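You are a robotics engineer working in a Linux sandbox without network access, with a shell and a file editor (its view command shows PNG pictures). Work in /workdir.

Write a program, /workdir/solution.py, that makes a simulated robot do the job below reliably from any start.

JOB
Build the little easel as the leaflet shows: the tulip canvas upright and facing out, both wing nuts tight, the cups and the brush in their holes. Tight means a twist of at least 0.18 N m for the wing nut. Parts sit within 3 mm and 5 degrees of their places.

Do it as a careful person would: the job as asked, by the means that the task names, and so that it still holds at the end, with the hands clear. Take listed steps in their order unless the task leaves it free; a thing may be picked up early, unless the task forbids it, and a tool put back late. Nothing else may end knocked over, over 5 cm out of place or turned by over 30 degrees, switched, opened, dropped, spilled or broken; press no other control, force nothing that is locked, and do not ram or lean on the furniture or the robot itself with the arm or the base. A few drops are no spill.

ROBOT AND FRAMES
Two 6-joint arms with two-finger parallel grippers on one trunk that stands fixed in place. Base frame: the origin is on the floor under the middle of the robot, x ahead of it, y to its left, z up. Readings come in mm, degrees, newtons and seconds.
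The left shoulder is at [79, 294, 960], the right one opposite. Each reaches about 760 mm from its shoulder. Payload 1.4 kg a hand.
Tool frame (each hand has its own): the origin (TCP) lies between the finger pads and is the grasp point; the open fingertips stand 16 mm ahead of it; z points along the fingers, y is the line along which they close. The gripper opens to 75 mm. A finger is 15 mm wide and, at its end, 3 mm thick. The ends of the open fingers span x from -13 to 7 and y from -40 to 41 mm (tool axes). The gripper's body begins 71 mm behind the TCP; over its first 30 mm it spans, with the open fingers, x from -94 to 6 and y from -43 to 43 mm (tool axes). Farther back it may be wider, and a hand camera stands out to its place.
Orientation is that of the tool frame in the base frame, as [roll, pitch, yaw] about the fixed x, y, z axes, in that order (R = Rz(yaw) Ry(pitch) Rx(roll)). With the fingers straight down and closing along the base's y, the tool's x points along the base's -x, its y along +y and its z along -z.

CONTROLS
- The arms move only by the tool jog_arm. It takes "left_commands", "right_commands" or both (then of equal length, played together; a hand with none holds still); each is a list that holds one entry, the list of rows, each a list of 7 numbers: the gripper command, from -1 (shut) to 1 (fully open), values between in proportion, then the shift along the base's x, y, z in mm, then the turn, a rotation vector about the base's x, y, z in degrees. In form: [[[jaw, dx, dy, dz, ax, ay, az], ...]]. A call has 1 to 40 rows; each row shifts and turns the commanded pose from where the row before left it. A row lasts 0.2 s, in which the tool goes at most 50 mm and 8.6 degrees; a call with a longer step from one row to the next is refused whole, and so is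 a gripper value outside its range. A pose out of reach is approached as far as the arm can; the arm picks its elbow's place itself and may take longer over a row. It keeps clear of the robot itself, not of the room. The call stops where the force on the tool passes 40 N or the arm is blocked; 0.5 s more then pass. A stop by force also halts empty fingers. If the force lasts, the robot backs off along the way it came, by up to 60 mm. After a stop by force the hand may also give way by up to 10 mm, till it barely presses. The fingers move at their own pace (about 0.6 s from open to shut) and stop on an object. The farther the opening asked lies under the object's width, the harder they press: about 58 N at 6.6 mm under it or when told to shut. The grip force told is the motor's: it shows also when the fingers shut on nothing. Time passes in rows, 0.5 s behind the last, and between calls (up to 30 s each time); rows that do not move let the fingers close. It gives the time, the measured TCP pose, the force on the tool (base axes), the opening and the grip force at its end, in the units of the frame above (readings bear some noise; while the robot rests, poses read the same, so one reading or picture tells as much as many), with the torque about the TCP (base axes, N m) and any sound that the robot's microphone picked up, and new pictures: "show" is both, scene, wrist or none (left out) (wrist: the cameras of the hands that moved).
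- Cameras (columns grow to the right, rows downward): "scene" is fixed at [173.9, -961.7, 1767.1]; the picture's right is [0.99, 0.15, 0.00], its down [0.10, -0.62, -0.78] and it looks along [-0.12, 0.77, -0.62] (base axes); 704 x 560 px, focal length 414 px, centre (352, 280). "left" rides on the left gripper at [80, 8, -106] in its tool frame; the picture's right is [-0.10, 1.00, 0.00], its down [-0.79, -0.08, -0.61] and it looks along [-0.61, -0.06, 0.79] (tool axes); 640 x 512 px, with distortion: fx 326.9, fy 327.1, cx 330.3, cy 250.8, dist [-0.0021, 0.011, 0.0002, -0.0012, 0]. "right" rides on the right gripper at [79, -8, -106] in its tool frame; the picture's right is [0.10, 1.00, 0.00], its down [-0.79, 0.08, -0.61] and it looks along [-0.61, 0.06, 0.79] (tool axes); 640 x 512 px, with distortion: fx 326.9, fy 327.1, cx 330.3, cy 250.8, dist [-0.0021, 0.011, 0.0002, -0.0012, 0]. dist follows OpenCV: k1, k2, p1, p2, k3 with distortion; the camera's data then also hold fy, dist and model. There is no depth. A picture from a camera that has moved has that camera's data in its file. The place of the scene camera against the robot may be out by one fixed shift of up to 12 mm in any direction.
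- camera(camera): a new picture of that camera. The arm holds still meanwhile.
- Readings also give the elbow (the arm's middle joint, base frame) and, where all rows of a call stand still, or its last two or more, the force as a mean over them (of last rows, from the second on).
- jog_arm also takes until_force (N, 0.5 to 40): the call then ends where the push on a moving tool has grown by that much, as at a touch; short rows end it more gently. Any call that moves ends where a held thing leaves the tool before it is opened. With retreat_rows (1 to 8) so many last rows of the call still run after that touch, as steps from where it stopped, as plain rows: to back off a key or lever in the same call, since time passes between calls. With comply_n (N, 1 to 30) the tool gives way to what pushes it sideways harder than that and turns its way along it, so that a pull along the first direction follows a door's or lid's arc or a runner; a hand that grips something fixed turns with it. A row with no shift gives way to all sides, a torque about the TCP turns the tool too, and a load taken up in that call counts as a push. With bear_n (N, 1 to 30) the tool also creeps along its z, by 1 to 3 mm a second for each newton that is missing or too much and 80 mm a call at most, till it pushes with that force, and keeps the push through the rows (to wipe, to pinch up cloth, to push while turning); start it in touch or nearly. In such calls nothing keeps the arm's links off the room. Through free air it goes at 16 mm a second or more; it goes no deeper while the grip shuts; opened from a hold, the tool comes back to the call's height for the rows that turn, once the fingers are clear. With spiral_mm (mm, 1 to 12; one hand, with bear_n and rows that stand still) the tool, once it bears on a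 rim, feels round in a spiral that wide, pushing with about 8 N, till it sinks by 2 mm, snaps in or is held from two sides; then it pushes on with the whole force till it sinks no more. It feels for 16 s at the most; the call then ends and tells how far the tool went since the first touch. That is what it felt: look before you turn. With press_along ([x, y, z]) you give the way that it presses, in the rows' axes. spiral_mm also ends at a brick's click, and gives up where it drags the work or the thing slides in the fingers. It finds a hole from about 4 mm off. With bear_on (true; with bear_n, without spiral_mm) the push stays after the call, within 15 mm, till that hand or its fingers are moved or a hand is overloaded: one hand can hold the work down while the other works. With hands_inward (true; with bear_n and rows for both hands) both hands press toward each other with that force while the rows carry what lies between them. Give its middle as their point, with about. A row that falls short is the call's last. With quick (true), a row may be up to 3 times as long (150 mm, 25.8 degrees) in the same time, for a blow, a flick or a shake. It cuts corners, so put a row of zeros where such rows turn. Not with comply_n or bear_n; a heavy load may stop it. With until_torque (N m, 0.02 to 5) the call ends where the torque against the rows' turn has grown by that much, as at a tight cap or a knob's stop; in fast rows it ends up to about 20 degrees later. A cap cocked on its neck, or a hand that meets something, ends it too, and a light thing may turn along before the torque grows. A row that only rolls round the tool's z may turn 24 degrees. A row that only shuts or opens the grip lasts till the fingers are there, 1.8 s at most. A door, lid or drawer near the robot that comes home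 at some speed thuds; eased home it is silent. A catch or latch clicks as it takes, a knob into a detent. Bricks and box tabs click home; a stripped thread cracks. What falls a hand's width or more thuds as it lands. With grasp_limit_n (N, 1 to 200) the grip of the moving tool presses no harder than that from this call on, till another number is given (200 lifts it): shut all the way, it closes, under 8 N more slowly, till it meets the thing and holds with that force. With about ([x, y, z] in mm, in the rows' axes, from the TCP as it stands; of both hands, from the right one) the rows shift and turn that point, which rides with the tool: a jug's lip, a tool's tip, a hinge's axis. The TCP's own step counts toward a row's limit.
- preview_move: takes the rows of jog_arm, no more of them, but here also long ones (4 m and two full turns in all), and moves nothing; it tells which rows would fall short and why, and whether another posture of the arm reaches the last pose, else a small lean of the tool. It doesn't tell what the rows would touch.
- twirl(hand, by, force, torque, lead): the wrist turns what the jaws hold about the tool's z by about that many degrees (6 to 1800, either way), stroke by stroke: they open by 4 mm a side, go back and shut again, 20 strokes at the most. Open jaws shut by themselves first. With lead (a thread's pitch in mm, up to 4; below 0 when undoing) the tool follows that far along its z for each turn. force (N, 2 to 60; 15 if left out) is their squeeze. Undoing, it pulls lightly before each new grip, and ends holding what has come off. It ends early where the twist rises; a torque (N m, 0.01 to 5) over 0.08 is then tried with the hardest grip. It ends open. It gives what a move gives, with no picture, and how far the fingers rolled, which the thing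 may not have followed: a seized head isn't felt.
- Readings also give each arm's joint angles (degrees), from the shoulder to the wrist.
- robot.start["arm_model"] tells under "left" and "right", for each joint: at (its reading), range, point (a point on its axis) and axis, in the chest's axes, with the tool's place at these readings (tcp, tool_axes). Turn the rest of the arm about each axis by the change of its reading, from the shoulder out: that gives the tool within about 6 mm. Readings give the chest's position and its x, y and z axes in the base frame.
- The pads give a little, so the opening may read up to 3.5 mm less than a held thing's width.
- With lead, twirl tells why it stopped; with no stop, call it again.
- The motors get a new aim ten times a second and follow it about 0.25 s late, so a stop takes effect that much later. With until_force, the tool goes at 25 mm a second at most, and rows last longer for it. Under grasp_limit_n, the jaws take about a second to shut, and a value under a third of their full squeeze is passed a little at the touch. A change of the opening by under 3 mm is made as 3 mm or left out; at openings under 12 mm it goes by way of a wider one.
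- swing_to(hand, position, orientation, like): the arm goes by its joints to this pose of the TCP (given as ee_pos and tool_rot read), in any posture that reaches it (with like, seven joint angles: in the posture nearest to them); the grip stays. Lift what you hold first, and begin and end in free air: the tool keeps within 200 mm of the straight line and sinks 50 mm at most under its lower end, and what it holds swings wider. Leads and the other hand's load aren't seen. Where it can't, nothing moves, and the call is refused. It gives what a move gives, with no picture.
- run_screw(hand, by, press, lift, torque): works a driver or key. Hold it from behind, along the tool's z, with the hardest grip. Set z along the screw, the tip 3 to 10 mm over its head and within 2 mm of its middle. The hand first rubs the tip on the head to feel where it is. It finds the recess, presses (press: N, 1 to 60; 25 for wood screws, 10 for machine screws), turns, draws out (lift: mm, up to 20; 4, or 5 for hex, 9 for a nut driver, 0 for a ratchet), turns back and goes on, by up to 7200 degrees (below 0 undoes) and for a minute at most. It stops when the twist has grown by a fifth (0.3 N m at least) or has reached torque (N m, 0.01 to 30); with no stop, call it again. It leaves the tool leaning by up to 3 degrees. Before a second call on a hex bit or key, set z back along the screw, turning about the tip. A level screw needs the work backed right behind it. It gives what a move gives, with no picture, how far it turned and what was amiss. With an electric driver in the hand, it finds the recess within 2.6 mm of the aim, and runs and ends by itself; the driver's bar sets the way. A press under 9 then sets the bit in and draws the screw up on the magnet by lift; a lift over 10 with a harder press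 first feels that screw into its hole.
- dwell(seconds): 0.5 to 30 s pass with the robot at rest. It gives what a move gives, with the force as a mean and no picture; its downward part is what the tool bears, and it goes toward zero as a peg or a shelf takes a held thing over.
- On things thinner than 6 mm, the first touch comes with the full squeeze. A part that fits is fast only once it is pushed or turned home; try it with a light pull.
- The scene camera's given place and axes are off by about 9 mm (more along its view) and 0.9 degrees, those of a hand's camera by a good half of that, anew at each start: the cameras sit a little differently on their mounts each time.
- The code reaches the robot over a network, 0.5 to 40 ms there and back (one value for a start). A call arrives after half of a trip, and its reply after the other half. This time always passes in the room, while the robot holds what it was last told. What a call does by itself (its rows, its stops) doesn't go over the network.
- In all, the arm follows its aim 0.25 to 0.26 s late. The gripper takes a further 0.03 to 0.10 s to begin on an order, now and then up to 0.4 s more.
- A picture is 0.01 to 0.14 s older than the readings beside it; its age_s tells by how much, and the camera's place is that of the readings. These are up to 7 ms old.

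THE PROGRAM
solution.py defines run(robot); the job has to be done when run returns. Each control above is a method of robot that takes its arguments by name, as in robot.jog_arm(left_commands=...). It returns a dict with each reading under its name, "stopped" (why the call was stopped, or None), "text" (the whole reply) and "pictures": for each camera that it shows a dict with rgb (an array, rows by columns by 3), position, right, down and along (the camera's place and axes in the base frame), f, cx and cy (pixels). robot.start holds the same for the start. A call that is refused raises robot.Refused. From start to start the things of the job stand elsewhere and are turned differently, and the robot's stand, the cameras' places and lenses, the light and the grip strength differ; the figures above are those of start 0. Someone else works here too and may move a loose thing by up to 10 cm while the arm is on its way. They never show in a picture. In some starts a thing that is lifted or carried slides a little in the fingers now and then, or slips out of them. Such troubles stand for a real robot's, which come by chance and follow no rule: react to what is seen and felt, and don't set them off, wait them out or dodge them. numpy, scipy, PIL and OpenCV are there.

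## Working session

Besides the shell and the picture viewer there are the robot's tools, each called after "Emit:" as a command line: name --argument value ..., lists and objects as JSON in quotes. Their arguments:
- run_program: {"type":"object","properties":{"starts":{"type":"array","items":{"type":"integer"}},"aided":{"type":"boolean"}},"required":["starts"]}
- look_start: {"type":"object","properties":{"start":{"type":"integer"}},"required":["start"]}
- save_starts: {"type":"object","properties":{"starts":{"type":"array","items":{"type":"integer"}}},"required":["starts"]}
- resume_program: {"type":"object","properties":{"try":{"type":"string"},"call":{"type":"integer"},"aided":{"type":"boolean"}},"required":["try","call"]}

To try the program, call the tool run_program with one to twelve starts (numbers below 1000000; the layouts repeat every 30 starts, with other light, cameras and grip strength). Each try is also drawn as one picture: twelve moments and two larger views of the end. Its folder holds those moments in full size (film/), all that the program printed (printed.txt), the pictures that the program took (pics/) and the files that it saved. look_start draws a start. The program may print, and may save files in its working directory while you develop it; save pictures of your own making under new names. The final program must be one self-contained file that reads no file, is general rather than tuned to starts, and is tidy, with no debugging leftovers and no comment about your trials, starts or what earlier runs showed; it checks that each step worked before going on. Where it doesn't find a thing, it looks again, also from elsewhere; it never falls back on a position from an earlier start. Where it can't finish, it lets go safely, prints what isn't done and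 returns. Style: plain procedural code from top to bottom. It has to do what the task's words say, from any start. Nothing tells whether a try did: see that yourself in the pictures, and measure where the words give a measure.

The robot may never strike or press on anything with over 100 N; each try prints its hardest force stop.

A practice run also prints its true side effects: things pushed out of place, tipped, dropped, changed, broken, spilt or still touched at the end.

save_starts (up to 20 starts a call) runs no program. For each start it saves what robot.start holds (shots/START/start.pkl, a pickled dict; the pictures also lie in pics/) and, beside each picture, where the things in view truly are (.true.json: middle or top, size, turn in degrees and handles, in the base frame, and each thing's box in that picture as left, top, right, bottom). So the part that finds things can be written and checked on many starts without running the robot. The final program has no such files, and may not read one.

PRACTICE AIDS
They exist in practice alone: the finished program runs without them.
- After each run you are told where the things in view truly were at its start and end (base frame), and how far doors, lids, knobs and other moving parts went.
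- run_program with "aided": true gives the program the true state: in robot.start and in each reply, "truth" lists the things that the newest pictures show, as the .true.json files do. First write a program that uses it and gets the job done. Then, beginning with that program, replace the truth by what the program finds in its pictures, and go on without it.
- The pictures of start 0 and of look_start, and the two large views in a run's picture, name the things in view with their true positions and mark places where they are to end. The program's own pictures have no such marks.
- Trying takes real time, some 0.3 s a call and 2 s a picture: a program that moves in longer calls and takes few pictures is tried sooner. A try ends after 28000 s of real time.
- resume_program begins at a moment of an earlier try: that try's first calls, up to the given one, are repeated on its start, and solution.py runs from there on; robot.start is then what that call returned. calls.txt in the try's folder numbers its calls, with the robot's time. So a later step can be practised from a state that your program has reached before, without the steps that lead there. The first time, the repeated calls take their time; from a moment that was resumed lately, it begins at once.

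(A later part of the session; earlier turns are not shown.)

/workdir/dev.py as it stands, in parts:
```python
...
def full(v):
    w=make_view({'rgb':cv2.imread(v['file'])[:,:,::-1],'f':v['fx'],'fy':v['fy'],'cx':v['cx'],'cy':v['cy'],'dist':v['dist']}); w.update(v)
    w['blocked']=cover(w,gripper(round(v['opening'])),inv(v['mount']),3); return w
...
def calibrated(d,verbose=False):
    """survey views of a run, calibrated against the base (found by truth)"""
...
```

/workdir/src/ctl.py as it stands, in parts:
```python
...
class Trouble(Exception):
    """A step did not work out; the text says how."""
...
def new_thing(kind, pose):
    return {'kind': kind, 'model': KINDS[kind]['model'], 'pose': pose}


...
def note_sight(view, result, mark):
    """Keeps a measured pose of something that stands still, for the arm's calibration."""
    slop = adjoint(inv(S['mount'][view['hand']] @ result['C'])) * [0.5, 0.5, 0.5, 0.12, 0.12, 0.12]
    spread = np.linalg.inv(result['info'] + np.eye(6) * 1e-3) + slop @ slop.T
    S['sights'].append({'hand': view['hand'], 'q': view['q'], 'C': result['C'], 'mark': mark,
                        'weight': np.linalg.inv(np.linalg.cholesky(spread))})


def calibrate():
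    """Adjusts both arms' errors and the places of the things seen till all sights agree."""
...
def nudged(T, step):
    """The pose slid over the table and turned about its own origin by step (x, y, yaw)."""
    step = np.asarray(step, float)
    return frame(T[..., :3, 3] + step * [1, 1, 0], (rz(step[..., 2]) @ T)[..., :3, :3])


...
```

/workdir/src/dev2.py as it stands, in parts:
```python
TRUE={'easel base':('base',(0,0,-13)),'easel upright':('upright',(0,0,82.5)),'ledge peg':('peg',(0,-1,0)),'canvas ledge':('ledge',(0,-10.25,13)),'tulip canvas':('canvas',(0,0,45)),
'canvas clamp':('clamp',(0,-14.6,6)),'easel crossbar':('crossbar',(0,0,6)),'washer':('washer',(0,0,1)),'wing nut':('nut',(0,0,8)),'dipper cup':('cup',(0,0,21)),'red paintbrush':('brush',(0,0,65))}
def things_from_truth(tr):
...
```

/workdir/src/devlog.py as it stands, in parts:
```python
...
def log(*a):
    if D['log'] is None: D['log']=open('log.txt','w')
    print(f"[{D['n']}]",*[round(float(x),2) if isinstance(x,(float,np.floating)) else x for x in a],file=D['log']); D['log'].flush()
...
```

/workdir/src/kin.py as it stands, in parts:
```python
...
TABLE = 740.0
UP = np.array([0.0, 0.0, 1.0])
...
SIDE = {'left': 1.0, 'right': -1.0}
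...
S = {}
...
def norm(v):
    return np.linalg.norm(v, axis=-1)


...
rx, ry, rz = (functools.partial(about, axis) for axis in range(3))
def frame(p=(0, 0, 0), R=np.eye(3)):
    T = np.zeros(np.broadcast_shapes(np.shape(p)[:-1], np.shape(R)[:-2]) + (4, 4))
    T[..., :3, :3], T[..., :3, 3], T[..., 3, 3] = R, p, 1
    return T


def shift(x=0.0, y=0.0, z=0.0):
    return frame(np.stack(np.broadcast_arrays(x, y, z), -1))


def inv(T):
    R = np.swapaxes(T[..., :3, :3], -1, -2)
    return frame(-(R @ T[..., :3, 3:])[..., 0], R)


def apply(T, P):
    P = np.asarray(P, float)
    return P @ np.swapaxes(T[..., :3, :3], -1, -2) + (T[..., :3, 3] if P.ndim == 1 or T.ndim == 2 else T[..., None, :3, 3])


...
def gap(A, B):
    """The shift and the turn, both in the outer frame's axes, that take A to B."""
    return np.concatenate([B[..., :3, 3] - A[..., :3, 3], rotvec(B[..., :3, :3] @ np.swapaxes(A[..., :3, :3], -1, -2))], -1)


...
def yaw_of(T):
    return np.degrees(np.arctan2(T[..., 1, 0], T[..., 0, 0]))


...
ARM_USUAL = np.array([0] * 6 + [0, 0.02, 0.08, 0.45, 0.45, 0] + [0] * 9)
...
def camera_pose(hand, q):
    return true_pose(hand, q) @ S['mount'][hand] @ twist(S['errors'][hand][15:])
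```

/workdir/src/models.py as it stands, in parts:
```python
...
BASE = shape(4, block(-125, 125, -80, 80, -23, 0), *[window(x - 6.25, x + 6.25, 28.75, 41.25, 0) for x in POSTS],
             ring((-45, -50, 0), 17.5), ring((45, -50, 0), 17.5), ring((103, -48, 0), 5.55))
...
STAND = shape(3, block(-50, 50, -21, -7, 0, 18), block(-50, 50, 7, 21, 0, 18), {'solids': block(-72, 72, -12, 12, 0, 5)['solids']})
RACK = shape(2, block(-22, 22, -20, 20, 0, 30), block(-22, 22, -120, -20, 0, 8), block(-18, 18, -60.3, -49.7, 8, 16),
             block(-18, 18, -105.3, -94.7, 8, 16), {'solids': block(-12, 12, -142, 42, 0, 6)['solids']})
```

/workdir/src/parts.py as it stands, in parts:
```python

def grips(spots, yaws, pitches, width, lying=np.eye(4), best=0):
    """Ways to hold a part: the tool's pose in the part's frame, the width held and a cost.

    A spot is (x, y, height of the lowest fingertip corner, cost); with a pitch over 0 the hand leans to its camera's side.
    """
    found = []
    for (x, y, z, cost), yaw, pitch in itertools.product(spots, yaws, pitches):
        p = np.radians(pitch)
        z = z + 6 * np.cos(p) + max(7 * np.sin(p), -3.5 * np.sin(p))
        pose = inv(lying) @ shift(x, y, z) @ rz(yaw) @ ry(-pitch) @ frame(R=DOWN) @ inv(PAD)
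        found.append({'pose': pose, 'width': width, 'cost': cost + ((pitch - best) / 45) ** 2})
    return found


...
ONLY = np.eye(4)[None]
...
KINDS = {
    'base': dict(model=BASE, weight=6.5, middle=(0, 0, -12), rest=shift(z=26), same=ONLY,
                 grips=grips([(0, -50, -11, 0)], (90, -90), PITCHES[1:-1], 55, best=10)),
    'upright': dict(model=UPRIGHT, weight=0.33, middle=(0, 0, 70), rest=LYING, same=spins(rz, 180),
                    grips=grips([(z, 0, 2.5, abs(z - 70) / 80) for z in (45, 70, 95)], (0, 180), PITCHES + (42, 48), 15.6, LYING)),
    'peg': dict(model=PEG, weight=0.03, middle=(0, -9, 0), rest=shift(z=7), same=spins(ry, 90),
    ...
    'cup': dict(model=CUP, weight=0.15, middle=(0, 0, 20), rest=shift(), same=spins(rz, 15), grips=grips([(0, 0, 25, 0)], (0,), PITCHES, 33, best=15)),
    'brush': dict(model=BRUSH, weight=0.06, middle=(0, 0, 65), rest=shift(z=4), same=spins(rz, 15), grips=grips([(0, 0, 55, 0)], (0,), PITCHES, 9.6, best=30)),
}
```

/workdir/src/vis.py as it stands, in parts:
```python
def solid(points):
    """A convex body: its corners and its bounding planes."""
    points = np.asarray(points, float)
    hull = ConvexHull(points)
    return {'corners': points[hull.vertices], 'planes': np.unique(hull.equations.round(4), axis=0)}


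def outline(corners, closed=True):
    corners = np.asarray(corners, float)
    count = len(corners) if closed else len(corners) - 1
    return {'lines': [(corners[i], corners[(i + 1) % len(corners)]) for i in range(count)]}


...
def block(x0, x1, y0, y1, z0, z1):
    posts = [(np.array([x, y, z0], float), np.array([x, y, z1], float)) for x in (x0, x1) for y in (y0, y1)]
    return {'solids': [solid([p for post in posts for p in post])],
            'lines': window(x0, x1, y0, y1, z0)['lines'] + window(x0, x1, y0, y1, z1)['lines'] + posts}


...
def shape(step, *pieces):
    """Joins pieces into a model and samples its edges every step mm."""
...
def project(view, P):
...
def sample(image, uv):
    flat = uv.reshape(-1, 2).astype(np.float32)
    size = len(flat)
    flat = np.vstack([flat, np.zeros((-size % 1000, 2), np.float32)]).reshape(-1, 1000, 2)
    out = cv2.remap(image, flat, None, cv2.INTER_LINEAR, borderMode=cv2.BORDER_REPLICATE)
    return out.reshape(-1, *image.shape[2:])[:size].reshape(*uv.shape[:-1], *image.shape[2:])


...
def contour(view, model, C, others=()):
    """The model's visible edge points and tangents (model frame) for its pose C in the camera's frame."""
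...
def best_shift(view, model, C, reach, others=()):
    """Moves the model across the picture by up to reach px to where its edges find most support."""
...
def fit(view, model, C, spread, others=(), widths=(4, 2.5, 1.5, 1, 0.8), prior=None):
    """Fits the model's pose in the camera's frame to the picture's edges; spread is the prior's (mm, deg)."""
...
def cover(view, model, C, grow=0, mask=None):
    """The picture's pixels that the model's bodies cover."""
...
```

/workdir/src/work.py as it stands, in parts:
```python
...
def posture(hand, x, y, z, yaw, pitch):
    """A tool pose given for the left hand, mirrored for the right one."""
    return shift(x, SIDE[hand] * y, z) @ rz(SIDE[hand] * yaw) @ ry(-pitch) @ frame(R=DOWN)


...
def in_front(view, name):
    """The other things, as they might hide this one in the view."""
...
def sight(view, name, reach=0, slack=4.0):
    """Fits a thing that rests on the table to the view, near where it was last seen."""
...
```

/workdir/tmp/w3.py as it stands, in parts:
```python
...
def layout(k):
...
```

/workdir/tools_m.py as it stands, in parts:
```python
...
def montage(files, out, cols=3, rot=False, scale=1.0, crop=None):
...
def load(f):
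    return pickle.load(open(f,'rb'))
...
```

View /workdir/tmp/a.png

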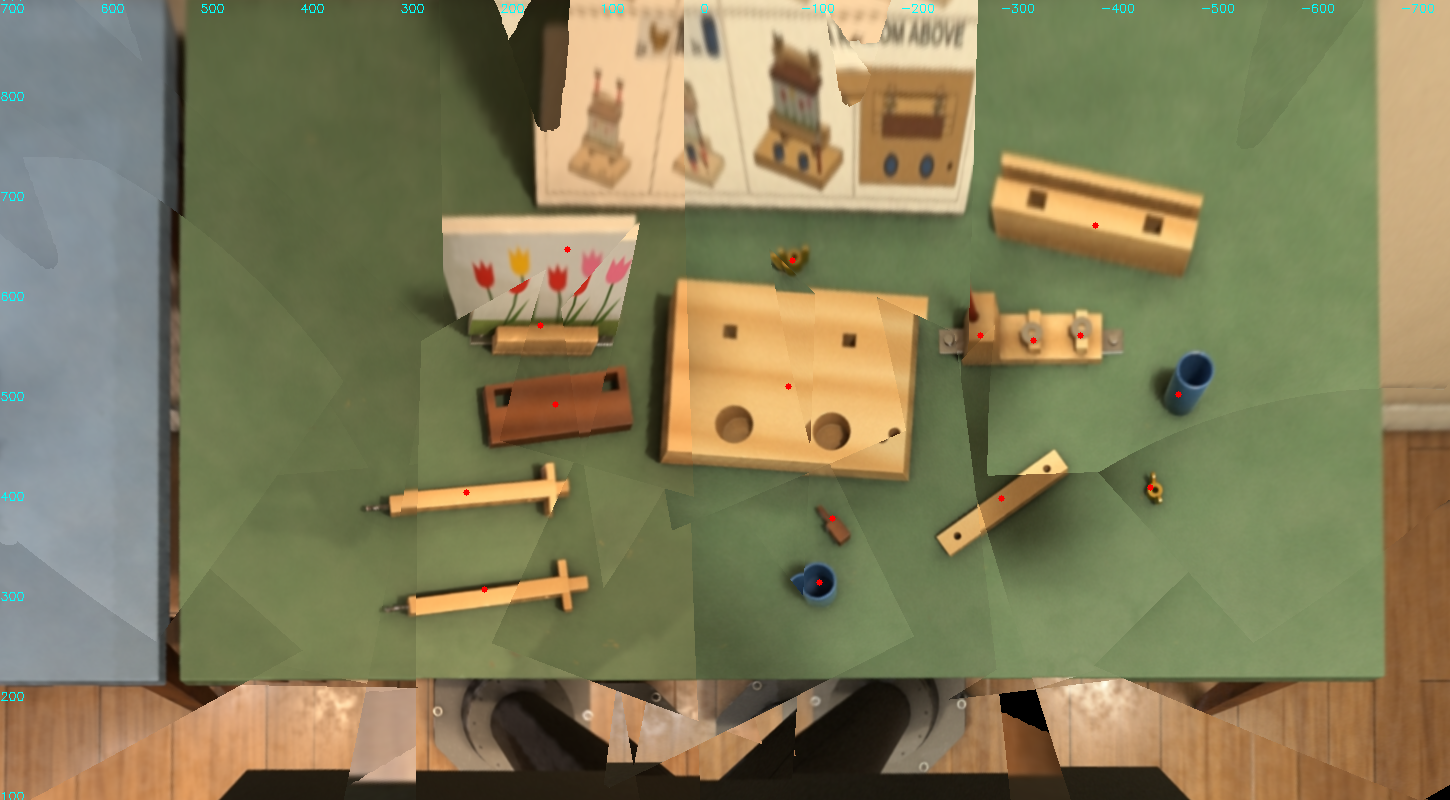

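```bash
cd /workdir && cat > tmp/c1.py <<'EOF'
exec(open('tmp/w3.py').read().split("if __name__")[0])
for k in range(30):
    try: layout(k)
    except Exception as e: print(k,'err',e); continue
    T=S['things']; b=T['base']['pose']
    print(k,'X0,Y0',(T['brush']['pose'][:2,3]+[0,180]).round(),'base',b[:3,3].round(),round(float(yaw_of(b))),'canvas yaw',round(float(yaw_of(T['canvas']['pose']))),len(T))
EOF
python tmp/c1.py
cat > tmp/c2.py <<'EOF'
exec(open('tmp/w3.py').read().split("if __name__")[0])
out={}
for d in sorted(glob.glob('runs/012_start*')):
    vs,tr=calibrated(d); th=things_from_truth(tr); D0=S['marks'][0]@inv(th['base']['pose'])
    for t in th.values(): t['pose']=D0@t['pose']
    pickle.dump((dict(S),th,[{k:v for k,v in w.items() if k not in('rgb','gx','gy','blocked')} for w in vs]),open('tmp/cal_%s.pk'%d[-2:],'wb'))
    for v in vs:
        L=np.log(v['rgb']+6); tint=L[...,[0,2]]-L[...,1:2]
        masks={n:cover(v,t['model'],inv(v['pose'])@t['pose']) for n,t in th.items()}
        allm=cv2.dilate(np.max(list(masks.values()),0)|v['blocked'],np.ones((9,9),np.uint8))
        near,lo,hi=S['table']; tm=cover(v,shape(10,block(near+20,near+500,lo+20,hi-20,739,740)),inv(v['pose']))
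        g=np.stack(np.meshgrid(np.arange(near+30,near+480,6.),np.arange(lo+40,hi-40,6.),[740.]),-1).reshape(-1,3); P=apply(inv(v['pose']),g); uv=project(v,P); ok=(P[:,2]>50)&(uv>2).all(1)&(uv<[637,509]).all(1); uv=uv[ok]; uv=uv[sample(allm,uv)==0]
        if len(uv)<50: continue
        tt=sample(tint,uv); ref=np.median(tt,0); lum=np.median(sample(L[...,1],uv))
        out.setdefault('ref',[]).append(np.r_[ref,lum][None]); out.setdefault('table',[]).append(np.c_[tt-ref,sample(L[...,1],uv)-lum][::5])
        for n,t in th.items():
            m=cv2.erode(masks[n],np.ones((3,3),np.uint8))&(1-v['blocked'])
            for o in th:
                if o!=n and not(n in('washer 1','washer 2','brush') and o=='rack') and o!='leaflet': m=m&(1-masks[o])
            if m.sum()>5:
                a=np.c_[tint[m>0]-ref,L[...,1][m>0]-lum]; out.setdefault(t['kind'],[]).append(a[np.random.randint(len(a),size=100)])
pickle.dump(out,open('tmp/col.pk','wb'))
for k,a in out.items():
    a=np.vstack(a); print(k.ljust(9),*[np.percentile(a[:,i],[3,20,50,80,97]).round(2) for i in range(3)])
EOF
python tmp/c2.py
```

```text
0 X0,Y0 [565.   0.] base [482.   7. 766.] -89 canvas yaw -90 19
1 X0,Y0 [ 565. -100.] base [446. -69. 766.] 96 canvas yaw -90 19
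2 X0,Y0 [515. 100.] base [481. 126. 766.] -96 canvas yaw -90 18
3 X0,Y0 [515. -50.] base [443. -30. 766.] -92 canvas yaw -90 19
4 X0,Y0 [565.   0.] base [488.  27. 766.] -89 canvas yaw -90 19
5 X0,Y0 [465. 150.] base [423. 169. 766.] -91 canvas yaw -90 19
6 X0,Y0 [515.   0.] base [534.  -3. 766.] 93 canvas yaw -90 19
7 X0,Y0 [515.   0.] base [464.  17. 766.] -93 canvas yaw -90 19
8 X0,Y0 [565.   0.] base [519.  -6. 766.] 11 canvas yaw -90 19
9 X0,Y0 [565.   0.] base [504. -12. 766.] -90 canvas yaw -90 19
10 X0,Y0 [465.  50.] base [471.  70. 766.] -86 canvas yaw -90 18
11 X0,Y0 [465.  50.] base [390.  70. 766.] -90 canvas yaw -90 19
12 X0,Y0 [515.   0.] base [442.  33. 766.] -95 canvas yaw -90 19
13 X0,Y0 [565.   0.] base [466.  40. 766.] -90 canvas yaw -90 19
14 X0,Y0 [515. -50.] base [451. -48. 766.] -90 canvas yaw -90 19
15 X0,Y0 [515. 100.] base [440. 120. 766.] -90 canvas yaw -90 19
16 X0,Y0 [515.  50.] base [452.  66. 766.] -176 canvas yaw -90 15
17 X0,Y0 [ 465. -200.] base [ 368. -155.  766.] -90 canvas yaw -90 19
18 X0,Y0 [615. -50.] base [566. -47. 766.] 88 canvas yaw -90 19
19 X0,Y0 [515. 100.] base [476. 111. 766.] -90 canvas yaw -90 19
20 X0,Y0 [ 565. -100.] base [514. -88. 766.] -94 canvas yaw -90 19
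21 X0,Y0 [515. -50.] base [440. -35. 766.] 84 canvas yaw -90 18
22 X0,Y0 [615. -50.] base [605. -15. 766.] 89 canvas yaw -90 19
23 X0,Y0 [465.   0.] base [390.  20. 766.] -90 canvas yaw -90 14
24 X0,Y0 [ 515. -150.] base [431. -74. 766.] 179 canvas yaw -90 19
25 X0,Y0 [565. -50.] base [497. -25. 766.] -93 canvas yaw -90 19
26 X0,Y0 [ 615. -150.] base [ 551. -193.  766.] -7 canvas yaw -90 19
27 X0,Y0 [465. 150.] base [427. 226. 766.] 5 canvas yaw -90 19
28 X0,Y0 [465. 100.] base [408. 125. 766.] -92 canvas yaw -90 19
29 X0,Y0 [565. 100.] base [490. 120. 766.] -90 canvas yaw -90 18
ref       [-0.18 -0.16 -0.11 -0.08 -0.06] [-0.47 -0.42 -0.4  -0.38 -0.35] [4.39 4.58 4.73 4.89 4.99]
table     [-0.03 -0.01 -0.    0.02  0.05] [-0.07 -0.02  0.    0.02  0.04] [-0.58 -0.15  0.    0.08  0.18]
base      [0.29 0.37 0.4  0.44 0.5 ] [-0.26 -0.17 -0.13 -0.09 -0.04] [-0.6   0.03  0.38  0.48  0.6 ]
canvas    [0.03 0.14 0.17 0.25 0.75] [-0.14  0.14  0.24  0.29  0.35] [-0.51  0.12  0.34  0.47  0.66]
clamp     [0.24 0.56 0.62 0.65 0.69] [-0.35 -0.19 -0.12 -0.06  0.01] [-1.53 -0.8  -0.5  -0.35 -0.22]
upright   [0.11 0.34 0.39 0.43 0.49] [-0.27 -0.17 -0.12 -0.06  0.03] [-0.69 -0.23  0.26  0.43  0.52]
stand     [0.08 0.23 0.39 0.41 0.44] [-0.22 -0.15 -0.12 -0.05  0.15] [-0.88 -0.5  -0.23  0.09  0.34]
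leaflet   [-0.03  0.01  0.23  0.28  0.44] [-0.15 -0.01  0.11  0.18  0.21] [-0.64 -0.11  0.26  0.56  0.73]
brush     [0.08 0.33 0.5  1.07 1.29] [-0.42 -0.24 -0.14 -0.04  0.04] [-1.33 -1.03 -0.4   0.04  0.41]
washer    [0.24 0.28 0.31 0.34 0.41] [-0.1   0.01  0.07  0.11  0.14] [-0.28  0.01  0.11  0.23  0.36]
cup       [-0.44 -0.3  -0.2  -0.09  0.02] [0.05 0.35 0.55 0.71 0.86] [-2.06 -1.31 -0.87 -0.52 -0.14]
nut       [0.03 0.21 0.36 0.44 0.55] [-1.17 -0.82 -0.53 -0.29  0.01] [-1.11 -0.68 -0.33 -0.02  0.41]
peg       [0.07 0.38 0.53 0.61 0.66] [-0.35 -0.19 -0.09 -0.01  0.09] [-1.41 -0.97 -0.57 -0.31 -0.03]
rack      [0.14 0.31 0.41 0.45 0.51] [-0.28 -0.18 -0.12 -0.03  0.15] [-0.8  -0.28 -0.01  0.27  0.44]
ledge     [0.17 0.36 0.41 0.47 0.55] [-0.38 -0.22 -0.14 -0.08 -0.01] [-0.92 -0.46 -0.    0.39  0.54]
crossbar  [0.11 0.31 0.39 0.43 0.49] [-0.38 -0.18 -0.12 -0.05  0.01] [-0.92 -0.23  0.29  0.45  0.59]
```

```bash
cd /workdir && cat > tmp/c3.py <<'EOF'
exec(open('tmp/w3.py').read().split("if __name__")[0])
names={}
for k in range(30):
    for f in glob.glob(f'/workdir/shots/{k}/pics/*.true.json'):
        for t in json.load(open(f))['things']:
            if t['name'] not in TRUE: names.setdefault(t['name'],{})[k]=t
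for n,d in names.items():
    print(n,len(d))
    if 'leaf' in n or 'sheet' in n or 'instr' in n:
        for k,t in list(d.items())[:30]: print('  ',k,t['centre'],t.get('size'),t['yaw'])
EOF
python tmp/c3.py | head -60
cat > tmp/c4.py <<'EOF'
exec(open('dev.py').read())
s,th,vs=pickle.load(open('tmp/cal_%s.pk'%sys.argv[1],'rb'))
montage([v['file'] for v in vs if v['opening']>70][1:9]+[v['file'] for v in vs][10:18],'tmp/a.png',4,rot=True,scale=.6)
EOF
python tmp/c4.py 52
```

```text
leaflet 4
   2 [707.0, 182.0, 873.0] [420.0, 193.0, 265.0] -91.0
   10 [699.0, 94.0, 873.0] [420.0, 193.0, 265.0] -86.0
   23 [664.0, 32.0, 873.0] [420.0, 193.0, 265.0] -92.0
   28 [672.0, 211.0, 873.0] [420.0, 193.0, 265.0] -89.0
```

View /workdir/tmp/a.png

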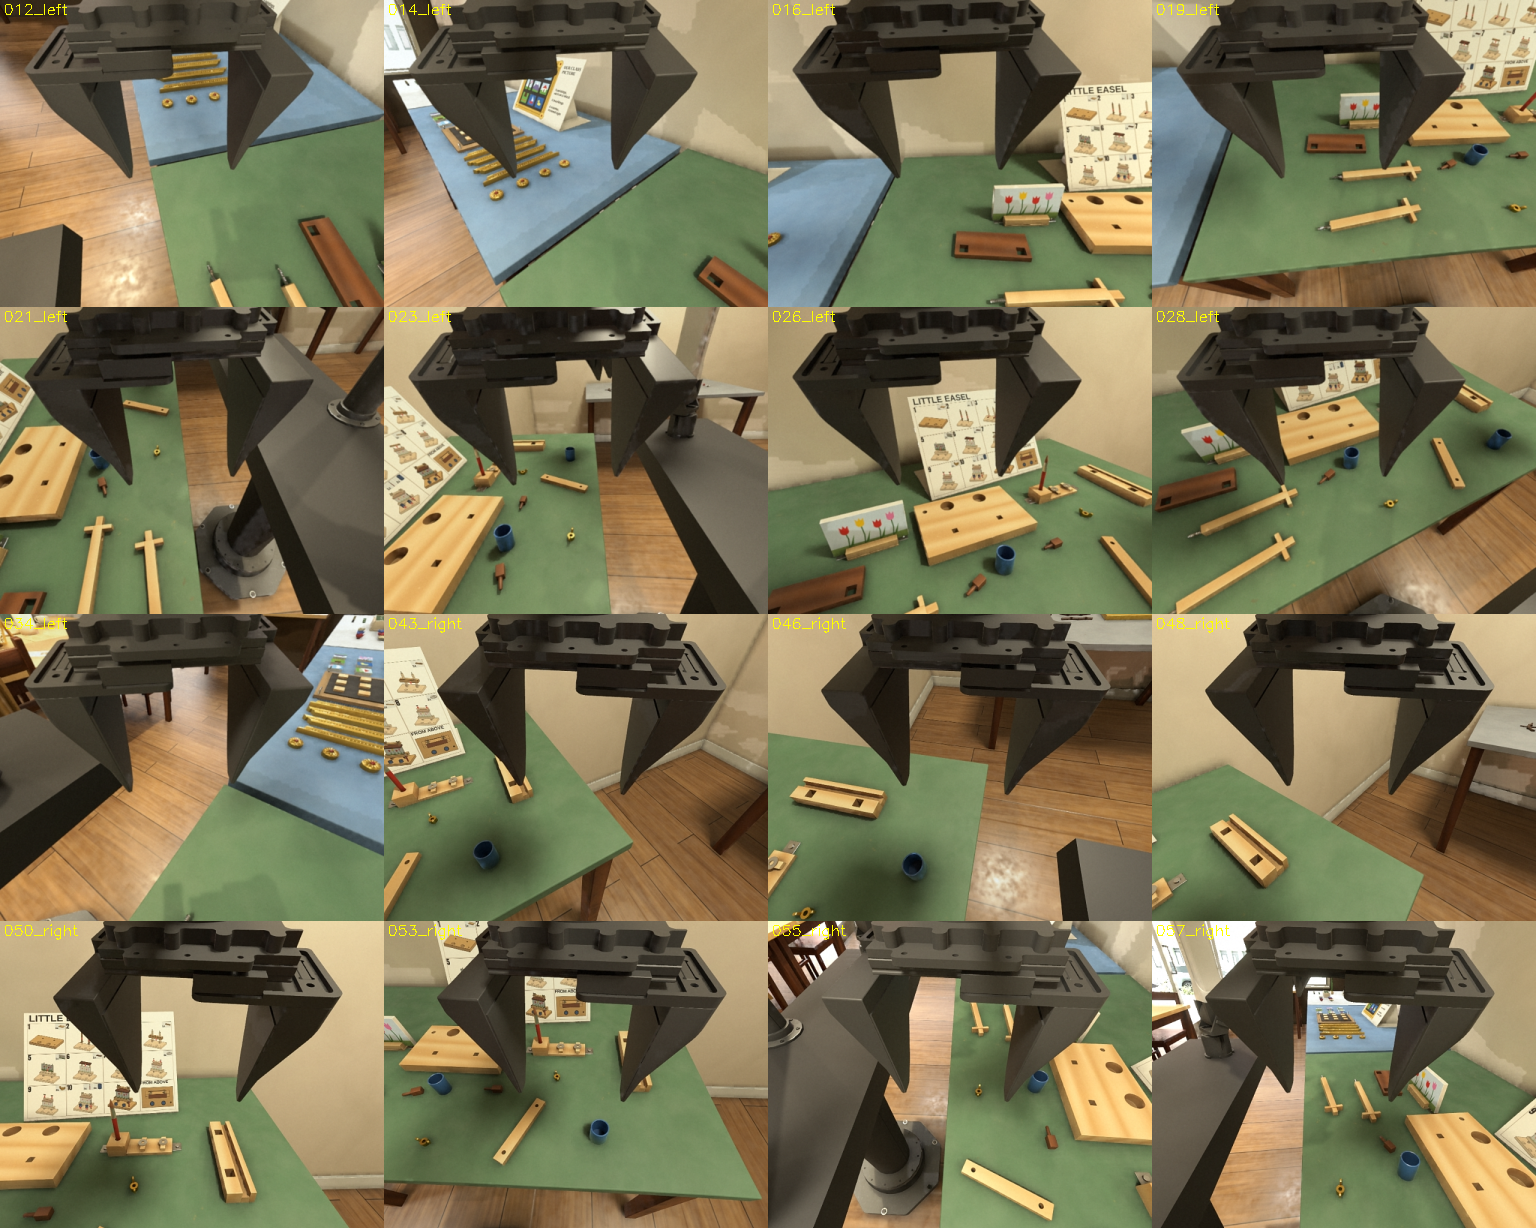

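```bash
cd /workdir && cat > src/find.py <<'EOF'


# ---------------------------------------------------------------- finding things

CELL = 2.0
GRID = np.stack(np.meshgrid(np.arange(100, 860, CELL), np.arange(-820, 840, CELL), [TABLE], indexing='ij'), -1)[:, :, 0]
# Each colour's log(red / green) and log(blue / green), less the table's, and how far it may stray from that.
TINTS = {'table': (0, 0, 0.1), 'wood': (0.4, -0.13, 0.17), 'dark': (0.57, -0.11, 0.2), 'brass': (0.37, -0.55, 0.4),
         'blue': (-0.2, 0.55, 0.35), 'paper': (0.25, 0.12, 0.2), 'steel': (0.3, 0.08, 0.18), 'red': (0.9, -0.1, 0.45)}


def likeness(view, colour):
    """How much each pixel is of that colour."""
    if 'tint' not in view:
        level = np.log(view['rgb'] + 6)
        tint, table = level[..., [0, 2]] - level[..., 1:2], np.array([-0.11, -0.4])
        for stray in (0.25, 0.12):
            green = tint[::4, ::4][norm(tint[::4, ::4] - table) < stray]
            table = np.median(green, 0) if len(green) > 300 else table
        view['tint'] = tint - table
    return np.clip(1.5 - norm(view['tint'] - TINTS[colour][:2]) / TINTS[colour][2], 0, 1).astype(np.float32)


def pixels(view, points, mask):
    """Where the points lie in the view, and how finely it shows a level face there: zero if masked or outside."""
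    P = apply(inv(view['pose']), points)
    uv = project(view, P)
    shown = (P[..., 2] > 40) & (uv > 2).all(-1) & (uv < np.array(mask.shape[::-1]) - 3).all(-1) & (sample(mask, uv) == 0)
    return uv, shown * (view['pose'][2, 3] - points[..., 2]) * 300 ** 2 / norm(P) ** 3


def covered(view):
    """The pixels that the hand and the known things take up."""
    mask = view['blocked']
    for thing in S['things'].values():
        mask = cover(view, thing['model'], inv(view['pose']) @ thing['pose'], 2, mask)
    return mask


def from_above(views, colour, levels):
    """A map of the table: 1 where something of that colour stands between the levels, -1 where it is bare, 0 if unknown."""
    total, weights = 0, 0.02
    for view in views:
        colours, mask = np.dstack([likeness(view, colour), likeness(view, 'table')]), covered(view)
        uv, weight = pixels(view, GRID.reshape(-1, 3) + np.array(levels)[:, None, None] * UP, mask)
        found = sample(colours, uv)
        total = total + weight.min(0) * (found[..., 0].min(0) - found[..., 1].max(0))
        weights = weights + weight.min(0)
    return (total / weights).reshape(GRID.shape[:2]).astype(np.float32)


def find_table(views):
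    """The low and the high corner of the green table top."""
    bare = cv2.morphologyEx((from_above(views, 'wood', [0]) < -0.5).astype(np.uint8), cv2.MORPH_OPEN, np.ones((7, 7)))
    labels = cv2.connectedComponents(bare)[1]
    sizes = np.bincount(labels.ravel()) * (np.arange(labels.max() + 1) > 0)
    S['table'] = np.percentile(GRID[sizes[labels] > sizes.max() / 10][:, :2], [0.2, 99.8], axis=0)


def on_table(points, margin):
    return ((points[..., :2] > S['table'][0] + margin) & (points[..., :2] < S['table'][1] - margin)).all(-1)


def footprint(model, pose, border):
    """A filter that answers to the model's outline from above, with bare table round it."""
    bodies = [apply(pose, body['corners']) for body in model['solids']]
    bodies = [corners[:, 1::-1] / CELL for corners in bodies if corners[:, 2].min() < 15]
    half = int(np.abs(np.vstack(bodies)).max()) + border + 2
    inside = np.zeros((2 * half + 1,) * 2, np.uint8)
    for corners in bodies:
        cv2.fillConvexPoly(inside, cv2.convexHull(np.round((corners + half) * 8).astype(np.int32)), 1, shift=3)
    outside = cv2.dilate(inside, np.ones((2 * border + 1,) * 2)) - inside
    return np.float32(inside / inside.sum() - outside / outside.sum())


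def centred(model, rest):
    """The resting pose, shifted so that the middle of what lies on the table is at the origin."""
    corners = apply(rest, np.vstack([body['corners'] for body in model['solids']]))
    low = corners[corners[:, 2] < 15]
    return frame(-(low.min(0) + low.max(0)) / 2 * [1, 1, 0]) @ rest


def guesses(views, kind, rest, count):
    """The likeliest places of a thing of that kind, by its colour and its outline from above, each with its score."""
    model, colour, levels = (KINDS[kind][key] for key in ('model', 'colour', 'levels'))
    rest, seen = centred(model, rest), from_above(views, colour, levels)
    yaws = np.arange(0, 360, 5)
    scores = np.array([cv2.filter2D(seen, -1, footprint(model, rz(yaw) @ rest, 3)) for yaw in yaws])
    best = scores.max(0) * on_table(GRID, 15)
    for _ in range(count):
        cell = np.unravel_index(best.argmax(), best.shape)
        yield best[cell], [frame(GRID[cell]) @ rz(yaws[scores[:, cell[0], cell[1]].argmax()] + flip) @ rest for flip in (0, 180)]
        best[norm(GRID - GRID[cell]) < 20] = 0


def judge(views, name):
    """Refines a thing's place in the views that show it best. Gives the share of its edges that they bear out."""
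    thing = S['things'][name]

    def shown(view):
        C = inv(view['pose']) @ thing['pose']
        return len(contour(view, thing['model'], C, in_front(view, name))[0]) / norm(C[:3, 3])

    results = [sight(view, name, 5) for view in sorted(views, key=shown)[-3:]]
    weights = np.array([r['count'] / norm(r['C'][:3, 3]) for r in results]) ** 2 + 1e-9
    trust = weights * np.array([r['support'] for r in results]) ** 4 + 1e-12
    thing['pose'] = nudged(thing['pose'], np.average([gap(thing['pose'], r['pose'])[[0, 1, 5]] for r in results], 0, trust))
    return np.average([r['support'] for r in results], 0, weights)


def locate(views, name, kind):
    """Searches the views for a thing, among all that is not known yet. True if it was found."""
    S['things'].pop(name, None)
    found = []
    for score, poses in list(guesses(views, kind, KINDS[kind]['rest'], 4)):
        for pose in poses * int(score > 0.6):
            S['things'][name] = new_thing(kind, pose)
            support = judge(views, name)
            found.append((support + score / 4, support, score, S['things'].pop(name)))
    log('locate', name, *[np.array(f[1:3]) for f in sorted(found, key=lambda f: -f[0])[:4]])
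    found = [f for f in found if f[1] > 0.55 and f[0] > 0.9]
    if found:
        S['things'][name] = max(found, key=lambda f: f[0])[-1]
    return len(found) > 0
EOF
cat > tmp/c5.py <<'EOF'
exec(open('dev.py').read())
for r in ('35','52','57'):
    s,th,vs=pickle.load(open('tmp/cal_%s.pk'%r,'rb')); vs=[full(v) for v in vs]
    L=th['leaflet']['pose']@rz(-90)
    for d in (90,105,120,135,150,165):
        M=shape(8,outline([(-210,0,1),(210,0,1),(210,d,265),(-210,d,265)])); sup=[]; gs=[]
        for v in vs:
            C=inv(v['pose'])@L
            if len(contour(v,M,C)[0])<50: continue
            best=max((fit(v,M,best_shift(v,M,C@shift(dx,dy)@rz(a),25),[30,30,1,.3,.3,5],widths=(8,6,4,2.5,1.5,1,.8)) for dx in(-30,30) for dy in (0,) for a in(-4,4)),key=lambda r:r['support'])
            sup.append(best['support']); gs.append(gap(L,v['pose']@best['C'])[[0,1,5]])
        print(r,d,np.round(sup,2),np.median(gs,0))
EOF
python tmp/c5.py
```

```text
35 90 [0.74 0.55 0.41 0.41] [ 9.51 12.79  8.  ]
35 105 [0.77 0.61 0.49 0.43] [12.17 46.93  5.92]
35 120 [0.77 0.47 0.61 0.42] [12.72 36.06  6.48]
35 135 [0.76 0.45 0.57 0.55] [10.8  22.57  7.39]
35 150 [0.83 0.47 0.91 0.7 ] [ 9.08 54.38  8.67]
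35 165 [0.96 0.98 0.86 0.64] [ 6.38 54.35  8.66]
52 90 [0.44 0.72 0.67] [  1.21 -49.53   2.51]
52 105 [0.59 0.74 0.61] [  4.53 -19.36   3.91]
52 120 [0.77 0.7 ] [  7.75 -61.89   3.24]
52 135 [0.53 0.74 0.62] [  8.79 -47.36   2.52]
52 150 [0.8  0.56] [ 11.64 -41.93   3.99]
52 165 [0.79 0.55] [ 14.73 -49.03   3.34]
57 90 [0.41 0.65 0.66 0.51 0.47] [  5.74 -13.29   1.5 ]
57 105 [0.38 0.68 0.65 0.44 0.43] [ 0.37 -9.96  2.38]
57 120 [0.39 0.68 0.74 0.54 0.41] [ 3.23 -9.9   1.98]
57 135 [0.42 0.65 0.75 0.43 0.44] [ 7.39 -7.87  1.78]
57 150 [0.27 0.68 0.77 0.41 0.46] [  5.53 -13.45   1.69]
57 165 [0.34 0.65 0.74 0.46 0.48] [ 7.42 -6.76  0.53]
```

```bash
cd /workdir && python - <<'EOF'
s=open('src/parts.py').read()
s=s.replace("""

def grips(spots""","""LEAFLET = shape(8, outline([(-210, 0, 1), (210, 0, 1), (210, 167, 265), (-210, 167, 265)]),
                *[{'solids': [solid([(x, y, z) for x in (-210, 210) for z in (low, low + 33) for y in (0.63 * z + 1, 193)])]}
                  for low in range(0, 264, 33)])


def grips(spots""",1)
looks={'base':("'wood'",(5,24)),'upright':("'wood'",(3,12)),'peg':("'dark'",(4,10)),'ledge':("'wood'",(3,13)),'canvas':("'paper'",(20,88)),'clamp':("'dark'",(2,10)),
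'crossbar':("'wood'",(2,10)),'washer':("'steel'",(1,)),'nut':("'brass'",(4,9)),'cup':("'blue'",(5,38)),'brush':("'red'",(4,))}
for k,(c,l) in looks.items():
    s=s.replace("'%s': dict(model=%s, "%(k,k.upper()),"'%s': dict(model=%s, colour=%s, levels=%s, "%(k,k.upper(),c,l),1)
s=s.replace("""best=30)),
}""","""best=30)),
    'rack': dict(model=RACK, colour='wood', levels=(1, 7), rest=shift()),
    'stand': dict(model=STAND, colour='wood', levels=(3, 15), rest=shift()),
    'leaflet': dict(model=LEAFLET, colour='paper', levels=(0,), rest=shift()),
}""")
open('src/parts.py','w').write(s)
EOF
cat >> src/find.py <<'EOF'


def learn_from_base(views):
    """Finds the base while the arms' errors are still unknown, and learns them from where each view shows it."""
    def fits(pose, reach):
        return [fit(view, BASE, best_shift(view, BASE, inv(view['pose']) @ pose, reach), [30, 30, 30, 8, 8, 8],
                    widths=(8, 6, 4, 2.5, 1.5, 1, 0.8)) for view in views]

    poses = [pose for score, pair in guesses(views, 'base', KINDS['base']['rest'], 2) for pose in pair]
    pose, results = max(((pose, fits(pose, 45)) for pose in poses), key=lambda p: sum(r['support'] ** 4 * r['count'] for r in p[1]))
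    S['marks'] = [pose]
    for _ in range(3):
        good = [(view, r) for view, r in zip(views, results) if r['support'] > 0.75 and r['count'] > 100]
        log('base', S['marks'][0][:2, 3], yaw_of(S['marks'][0]), [(r['count'], round(r['support'], 2)) for r in results if r['count']])
        if not good:
            raise Trouble('the base was not found')
        S['sights'] = []
        for view, result in good:
            note_sight(view, result, 0)
        calibrate()
        for view in views:
            view['pose'] = camera_pose(view['hand'], view['q'])
        results = fits(S['marks'][0], 8)
    S['things']['base'] = new_thing('base', S['marks'][0])
EOF
cat > tmp/c6.py <<'EOF'
exec(open('tmp/w3.py').read().split("if __name__")[0])
VERB=len(sys.argv)>2
def log(*a):
    if VERB: print(*a)
def log_fit(*a): pass
ORDER=['leaflet','canvas','rack','ledge','clamp','upright 1','upright 2','crossbar','cup 1','cup 2','peg 1','peg 2','nut 1','nut 2']
for r in sys.argv[1].split(','):
    s,th,vs=pickle.load(open('tmp/cal_%s.pk'%r,'rb')); t0=time.time()
    S.clear(); S.update(errors={h:ARM_USUAL.copy() for h in SIDE},mount=s['mount'],placed={},held=None,sights=[],things={},now={},table=np.array([[100,-820],[860,840]]))
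    for h in SIDE:
        P=posture(h,250,480,1000,30,10); S['now'].update({h+'_ee_pos':P[:3,3],h+'_tool_rot':Rotation.from_matrix(P[:3,:3]).as_euler('xyz',degrees=True),h+'_opening':75})
    vs=[full(v) for h in SIDE for v in [v for v in vs if v['hand']==h][-6:]]
    for v in vs: v['pose']=camera_pose(v['hand'],v['q'])
    find_table(vs); learn_from_base(vs); find_table(vs); Dl=S['marks'][0]@inv(th['base']['pose'])
    print(r,'table',S['table'].ravel().round(),'frame',gap(th['base']['pose'],S['marks'][0])[[0,1,5]],round(time.time()-t0)); line=''
    for n in ORDER:
        kind=n.split()[0]
        if not locate(vs,n,kind): line+=' %s MISSING'%n; continue
        P=S['things'][n]['pose']; 
        g=min((gap(Dl@t['pose']@same,P) for t in th.values() if t['kind']==kind for same in KINDS[kind].get('same',ONLY)),key=lambda g:norm(g))
        line+=' %s %.1f/%.1f'%(n[:4],norm(g[:2]),norm(g[3:])) if kind!='leaflet' else ' leaf %s %.0f'%(P[:2,3].round(),yaw_of(P))
    print(line,round(time.time()-t0),flush=True)
EOF
python tmp/c6.py 35 v
```

```text
base [402. 150.] -90.00000000000001 [(97, np.float64(0.98)), (277, np.float64(0.95)), (194, np.float64(0.98)), (111, np.float64(1.0)), (79, np.float64(1.0)), (255, np.float64(0.98)), (51, np.float64(0.98)), (210, np.float64(0.99)), (297, np.float64(0.96)), (129, np.float64(0.99)), (261, np.float64(0.95))]
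calibrate 8 [2.29 3.  ] [-0.3 -0.   0.3  5.6  0.2  0.7  0.   0.   0.1  0.6  0.6  0.  12.1  1.2  1.2 -0.   0.  -0.4 -0.  -0.1 -0. ] [  0.6  -1.   -0.1  -0.9   0.3   1.9   0.    0.    0.1   0.4   0.6   0.  -12.1  -1.2  -0.4   0.1  -0.1  -0.6   0.1  -0.   -0. ]
base [408.14 169.63] -90.67008616741579 [(97, np.float64(0.98)), (277, np.float64(0.95)), (194, np.float64(0.98)), (111, np.float64(1.0)), (79, np.float64(1.0)), (255, np.float64(0.98)), (51, np.float64(0.98)), (210, np.float64(0.98)), (297, np.float64(0.96)), (129, np.float64(0.99)), (261, np.float64(0.95))]
calibrate 8 [2.33 3.08] [-0.3 -0.   0.3  5.6  0.2  0.7  0.   0.   0.1  0.6  0.6  0.  12.1  1.2  1.2 -0.   0.  -0.4 -0.  -0.1 -0. ] [  0.6  -1.   -0.1  -0.9   0.3   1.9   0.    0.    0.1   0.4   0.6   0.  -12.1  -1.2  -0.4   0.1  -0.1  -0.6   0.1  -0.   -0. ]
base [408.16 169.63] -90.67264370257232 [(97, np.float64(0.98)), (277, np.float64(0.95)), (194, np.float64(0.98)), (111, np.float64(1.0)), (79, np.float64(1.0)), (255, np.float64(0.98)), (51, np.float64(0.98)), (210, np.float64(0.98)), (297, np.float64(0.96)), (129, np.float64(0.99)), (261, np.float64(0.95))]
calibrate 8 [2.33 3.08] [-0.3 -0.   0.3  5.6  0.2  0.7  0.   0.   0.1  0.6  0.6  0.  12.1  1.2  1.2 -0.   0.  -0.4 -0.  -0.1 -0. ] [  0.6  -1.   -0.1  -0.9   0.3   1.9   0.    0.    0.1   0.4   0.6   0.  -12.1  -1.2  -0.4   0.1  -0.1  -0.6   0.1  -0.   -0. ]
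35 table [ 170. -426.  804.  740.] frame [0.4  0.02 0.07] 6
locate leaflet
locate canvas
locate rack [0.64 0.93] [0.31 0.93] [0.28 0.88] [0.19 0.88]
locate ledge [0.95 0.86] [0.54 0.86] [0.19 0.86] [0.2  0.76]
locate clamp [0.94 1.35] [0.94 1.11] [0.9  1.09] [0.75 1.35]
locate upright 1 [0.79 1.32] [0.78 1.11] [0.52 1.23] [0.43 1.32]
locate upright 2 [0.34 0.72] [0.32 0.72] [0.31 0.72] [0.31 0.63]
locate crossbar [0.92 1.22] [0.92 1.22] [0.61 1.  ] [0.61 1.  ]
locate cup 1 [0.88 0.84] [0.88 0.84] [0.8  0.96] [0.8  0.96]
locate cup 2 [0.8  0.96] [0.8  0.96] [0.17 0.6 ] [0.17 0.6 ]
locate peg 1 [0.74 1.29] [0.6  0.99] [0.54 0.82] [0.41 1.29]
locate peg 2 [0.77 0.8 ] [0.6  0.99] [0.48 0.7 ] [0.38 0.8 ]
locate nut 1 [0.74 1.11] [0.73 1.11] [0.65 0.88] [0.64 0.88]
locate nut 2 [0.79 0.76] [0.78 0.76] [0.65 0.88] [0.64 0.88]
 leaflet MISSING canvas MISSING rack MISSING ledg 0.4/0.6 clam 2.0/0.4 upri 3.0/0.4 upright 2 MISSING cros 1.7/0.3 cup  2.8/0.7 cup  1.1/2.3 peg  2.4/0.7 peg  2.2/0.5 nut  1.4/0.9 nut  0.9/0.6 31
```

```bash
cd /workdir && cat > tmp/c7.py <<'EOF'
src=open('tmp/c6.py').read().split("    for n in ORDER")[0]
exec(src)
ims=[]
for kind in ('leaflet','canvas','upright','nut'):
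    m=from_above(vs,KINDS[kind]['colour'],KINDS[kind]['levels'])[::-1,::-1]
    ims.append(cv2.cvtColor(((m+1)*127).astype(np.uint8),cv2.COLOR_GRAY2BGR))
montage(ims,'tmp/a.png',2)
EOF
python tmp/c7.py 35
```

```text
35 table [ 170. -426.  804.  740.] frame [0.4  0.02 0.07] 6
```

View /workdir/tmp/a.png

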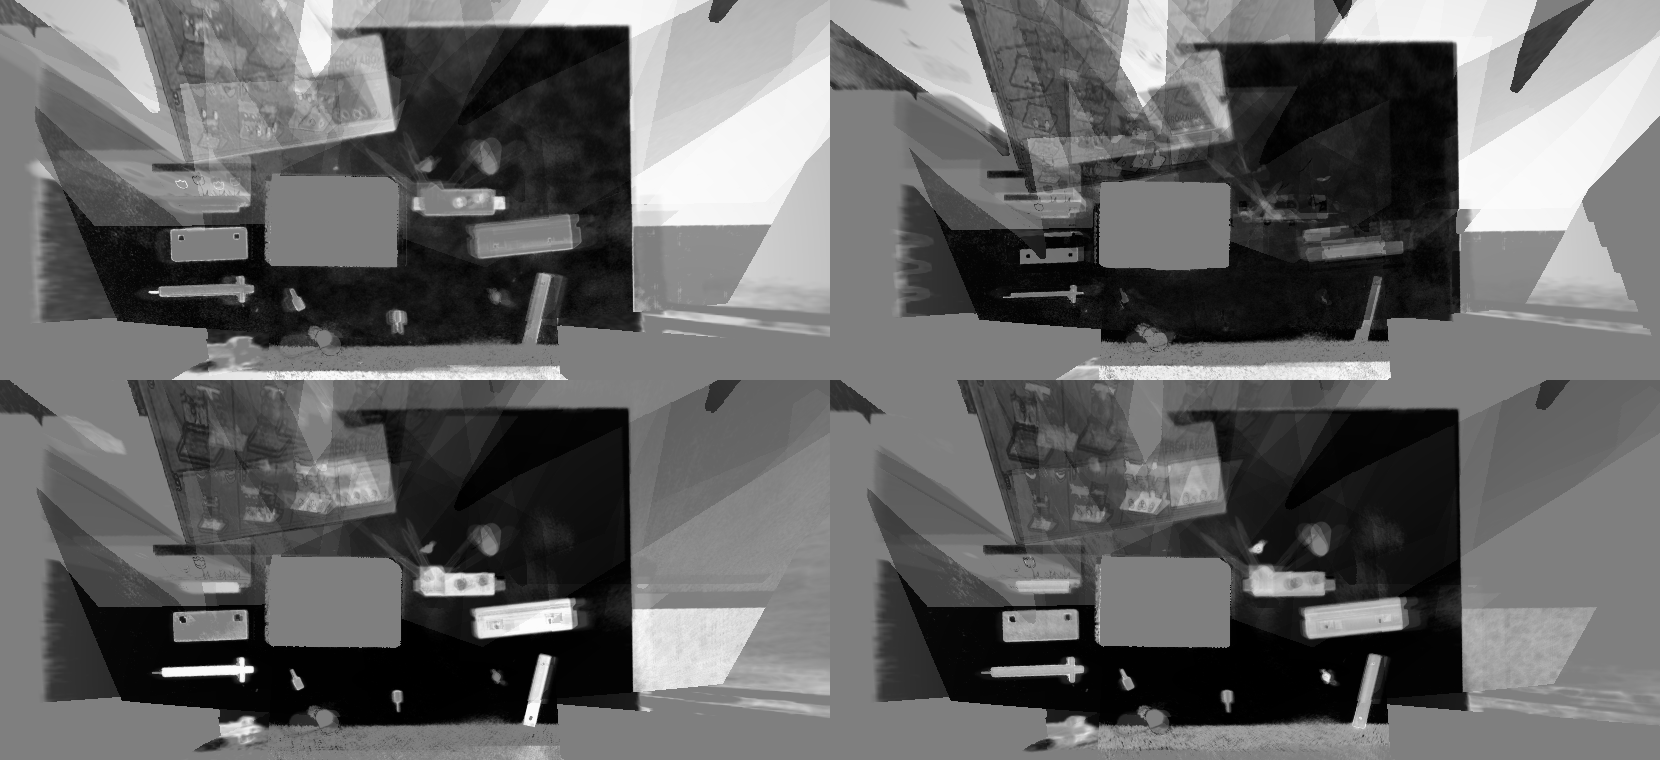

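```bash
cd /workdir && cat > tmp/c8.py <<'EOF'
exec(open('dev.py').read())
s,th,vs=pickle.load(open('tmp/cal_35.pk','rb')); vs=[full(v) for h in SIDE for v in [v for v in vs if v['hand']==h][-6:]]
ims=[]
for v in vs[:4]:
    l=likeness(v,'table'); L=np.log(v['rgb']+6); print((L[...,[0,2]]-L[...,1:2]-v['tint'])[0,0])
    ims+= [v['rgb'][::-1,::-1,::-1].astype(np.uint8), cv2.cvtColor((l*255*(1-v['blocked'])).astype(np.uint8),cv2.COLOR_GRAY2BGR)[::-1,::-1]]
montage(ims,'tmp/a.png',4,scale=.55)
EOF
python tmp/c8.py
```

```text
[ 0.1 -0.3]
[-0.17 -0.4 ]
[-0.16 -0.39]
[-0.16 -0.39]
```

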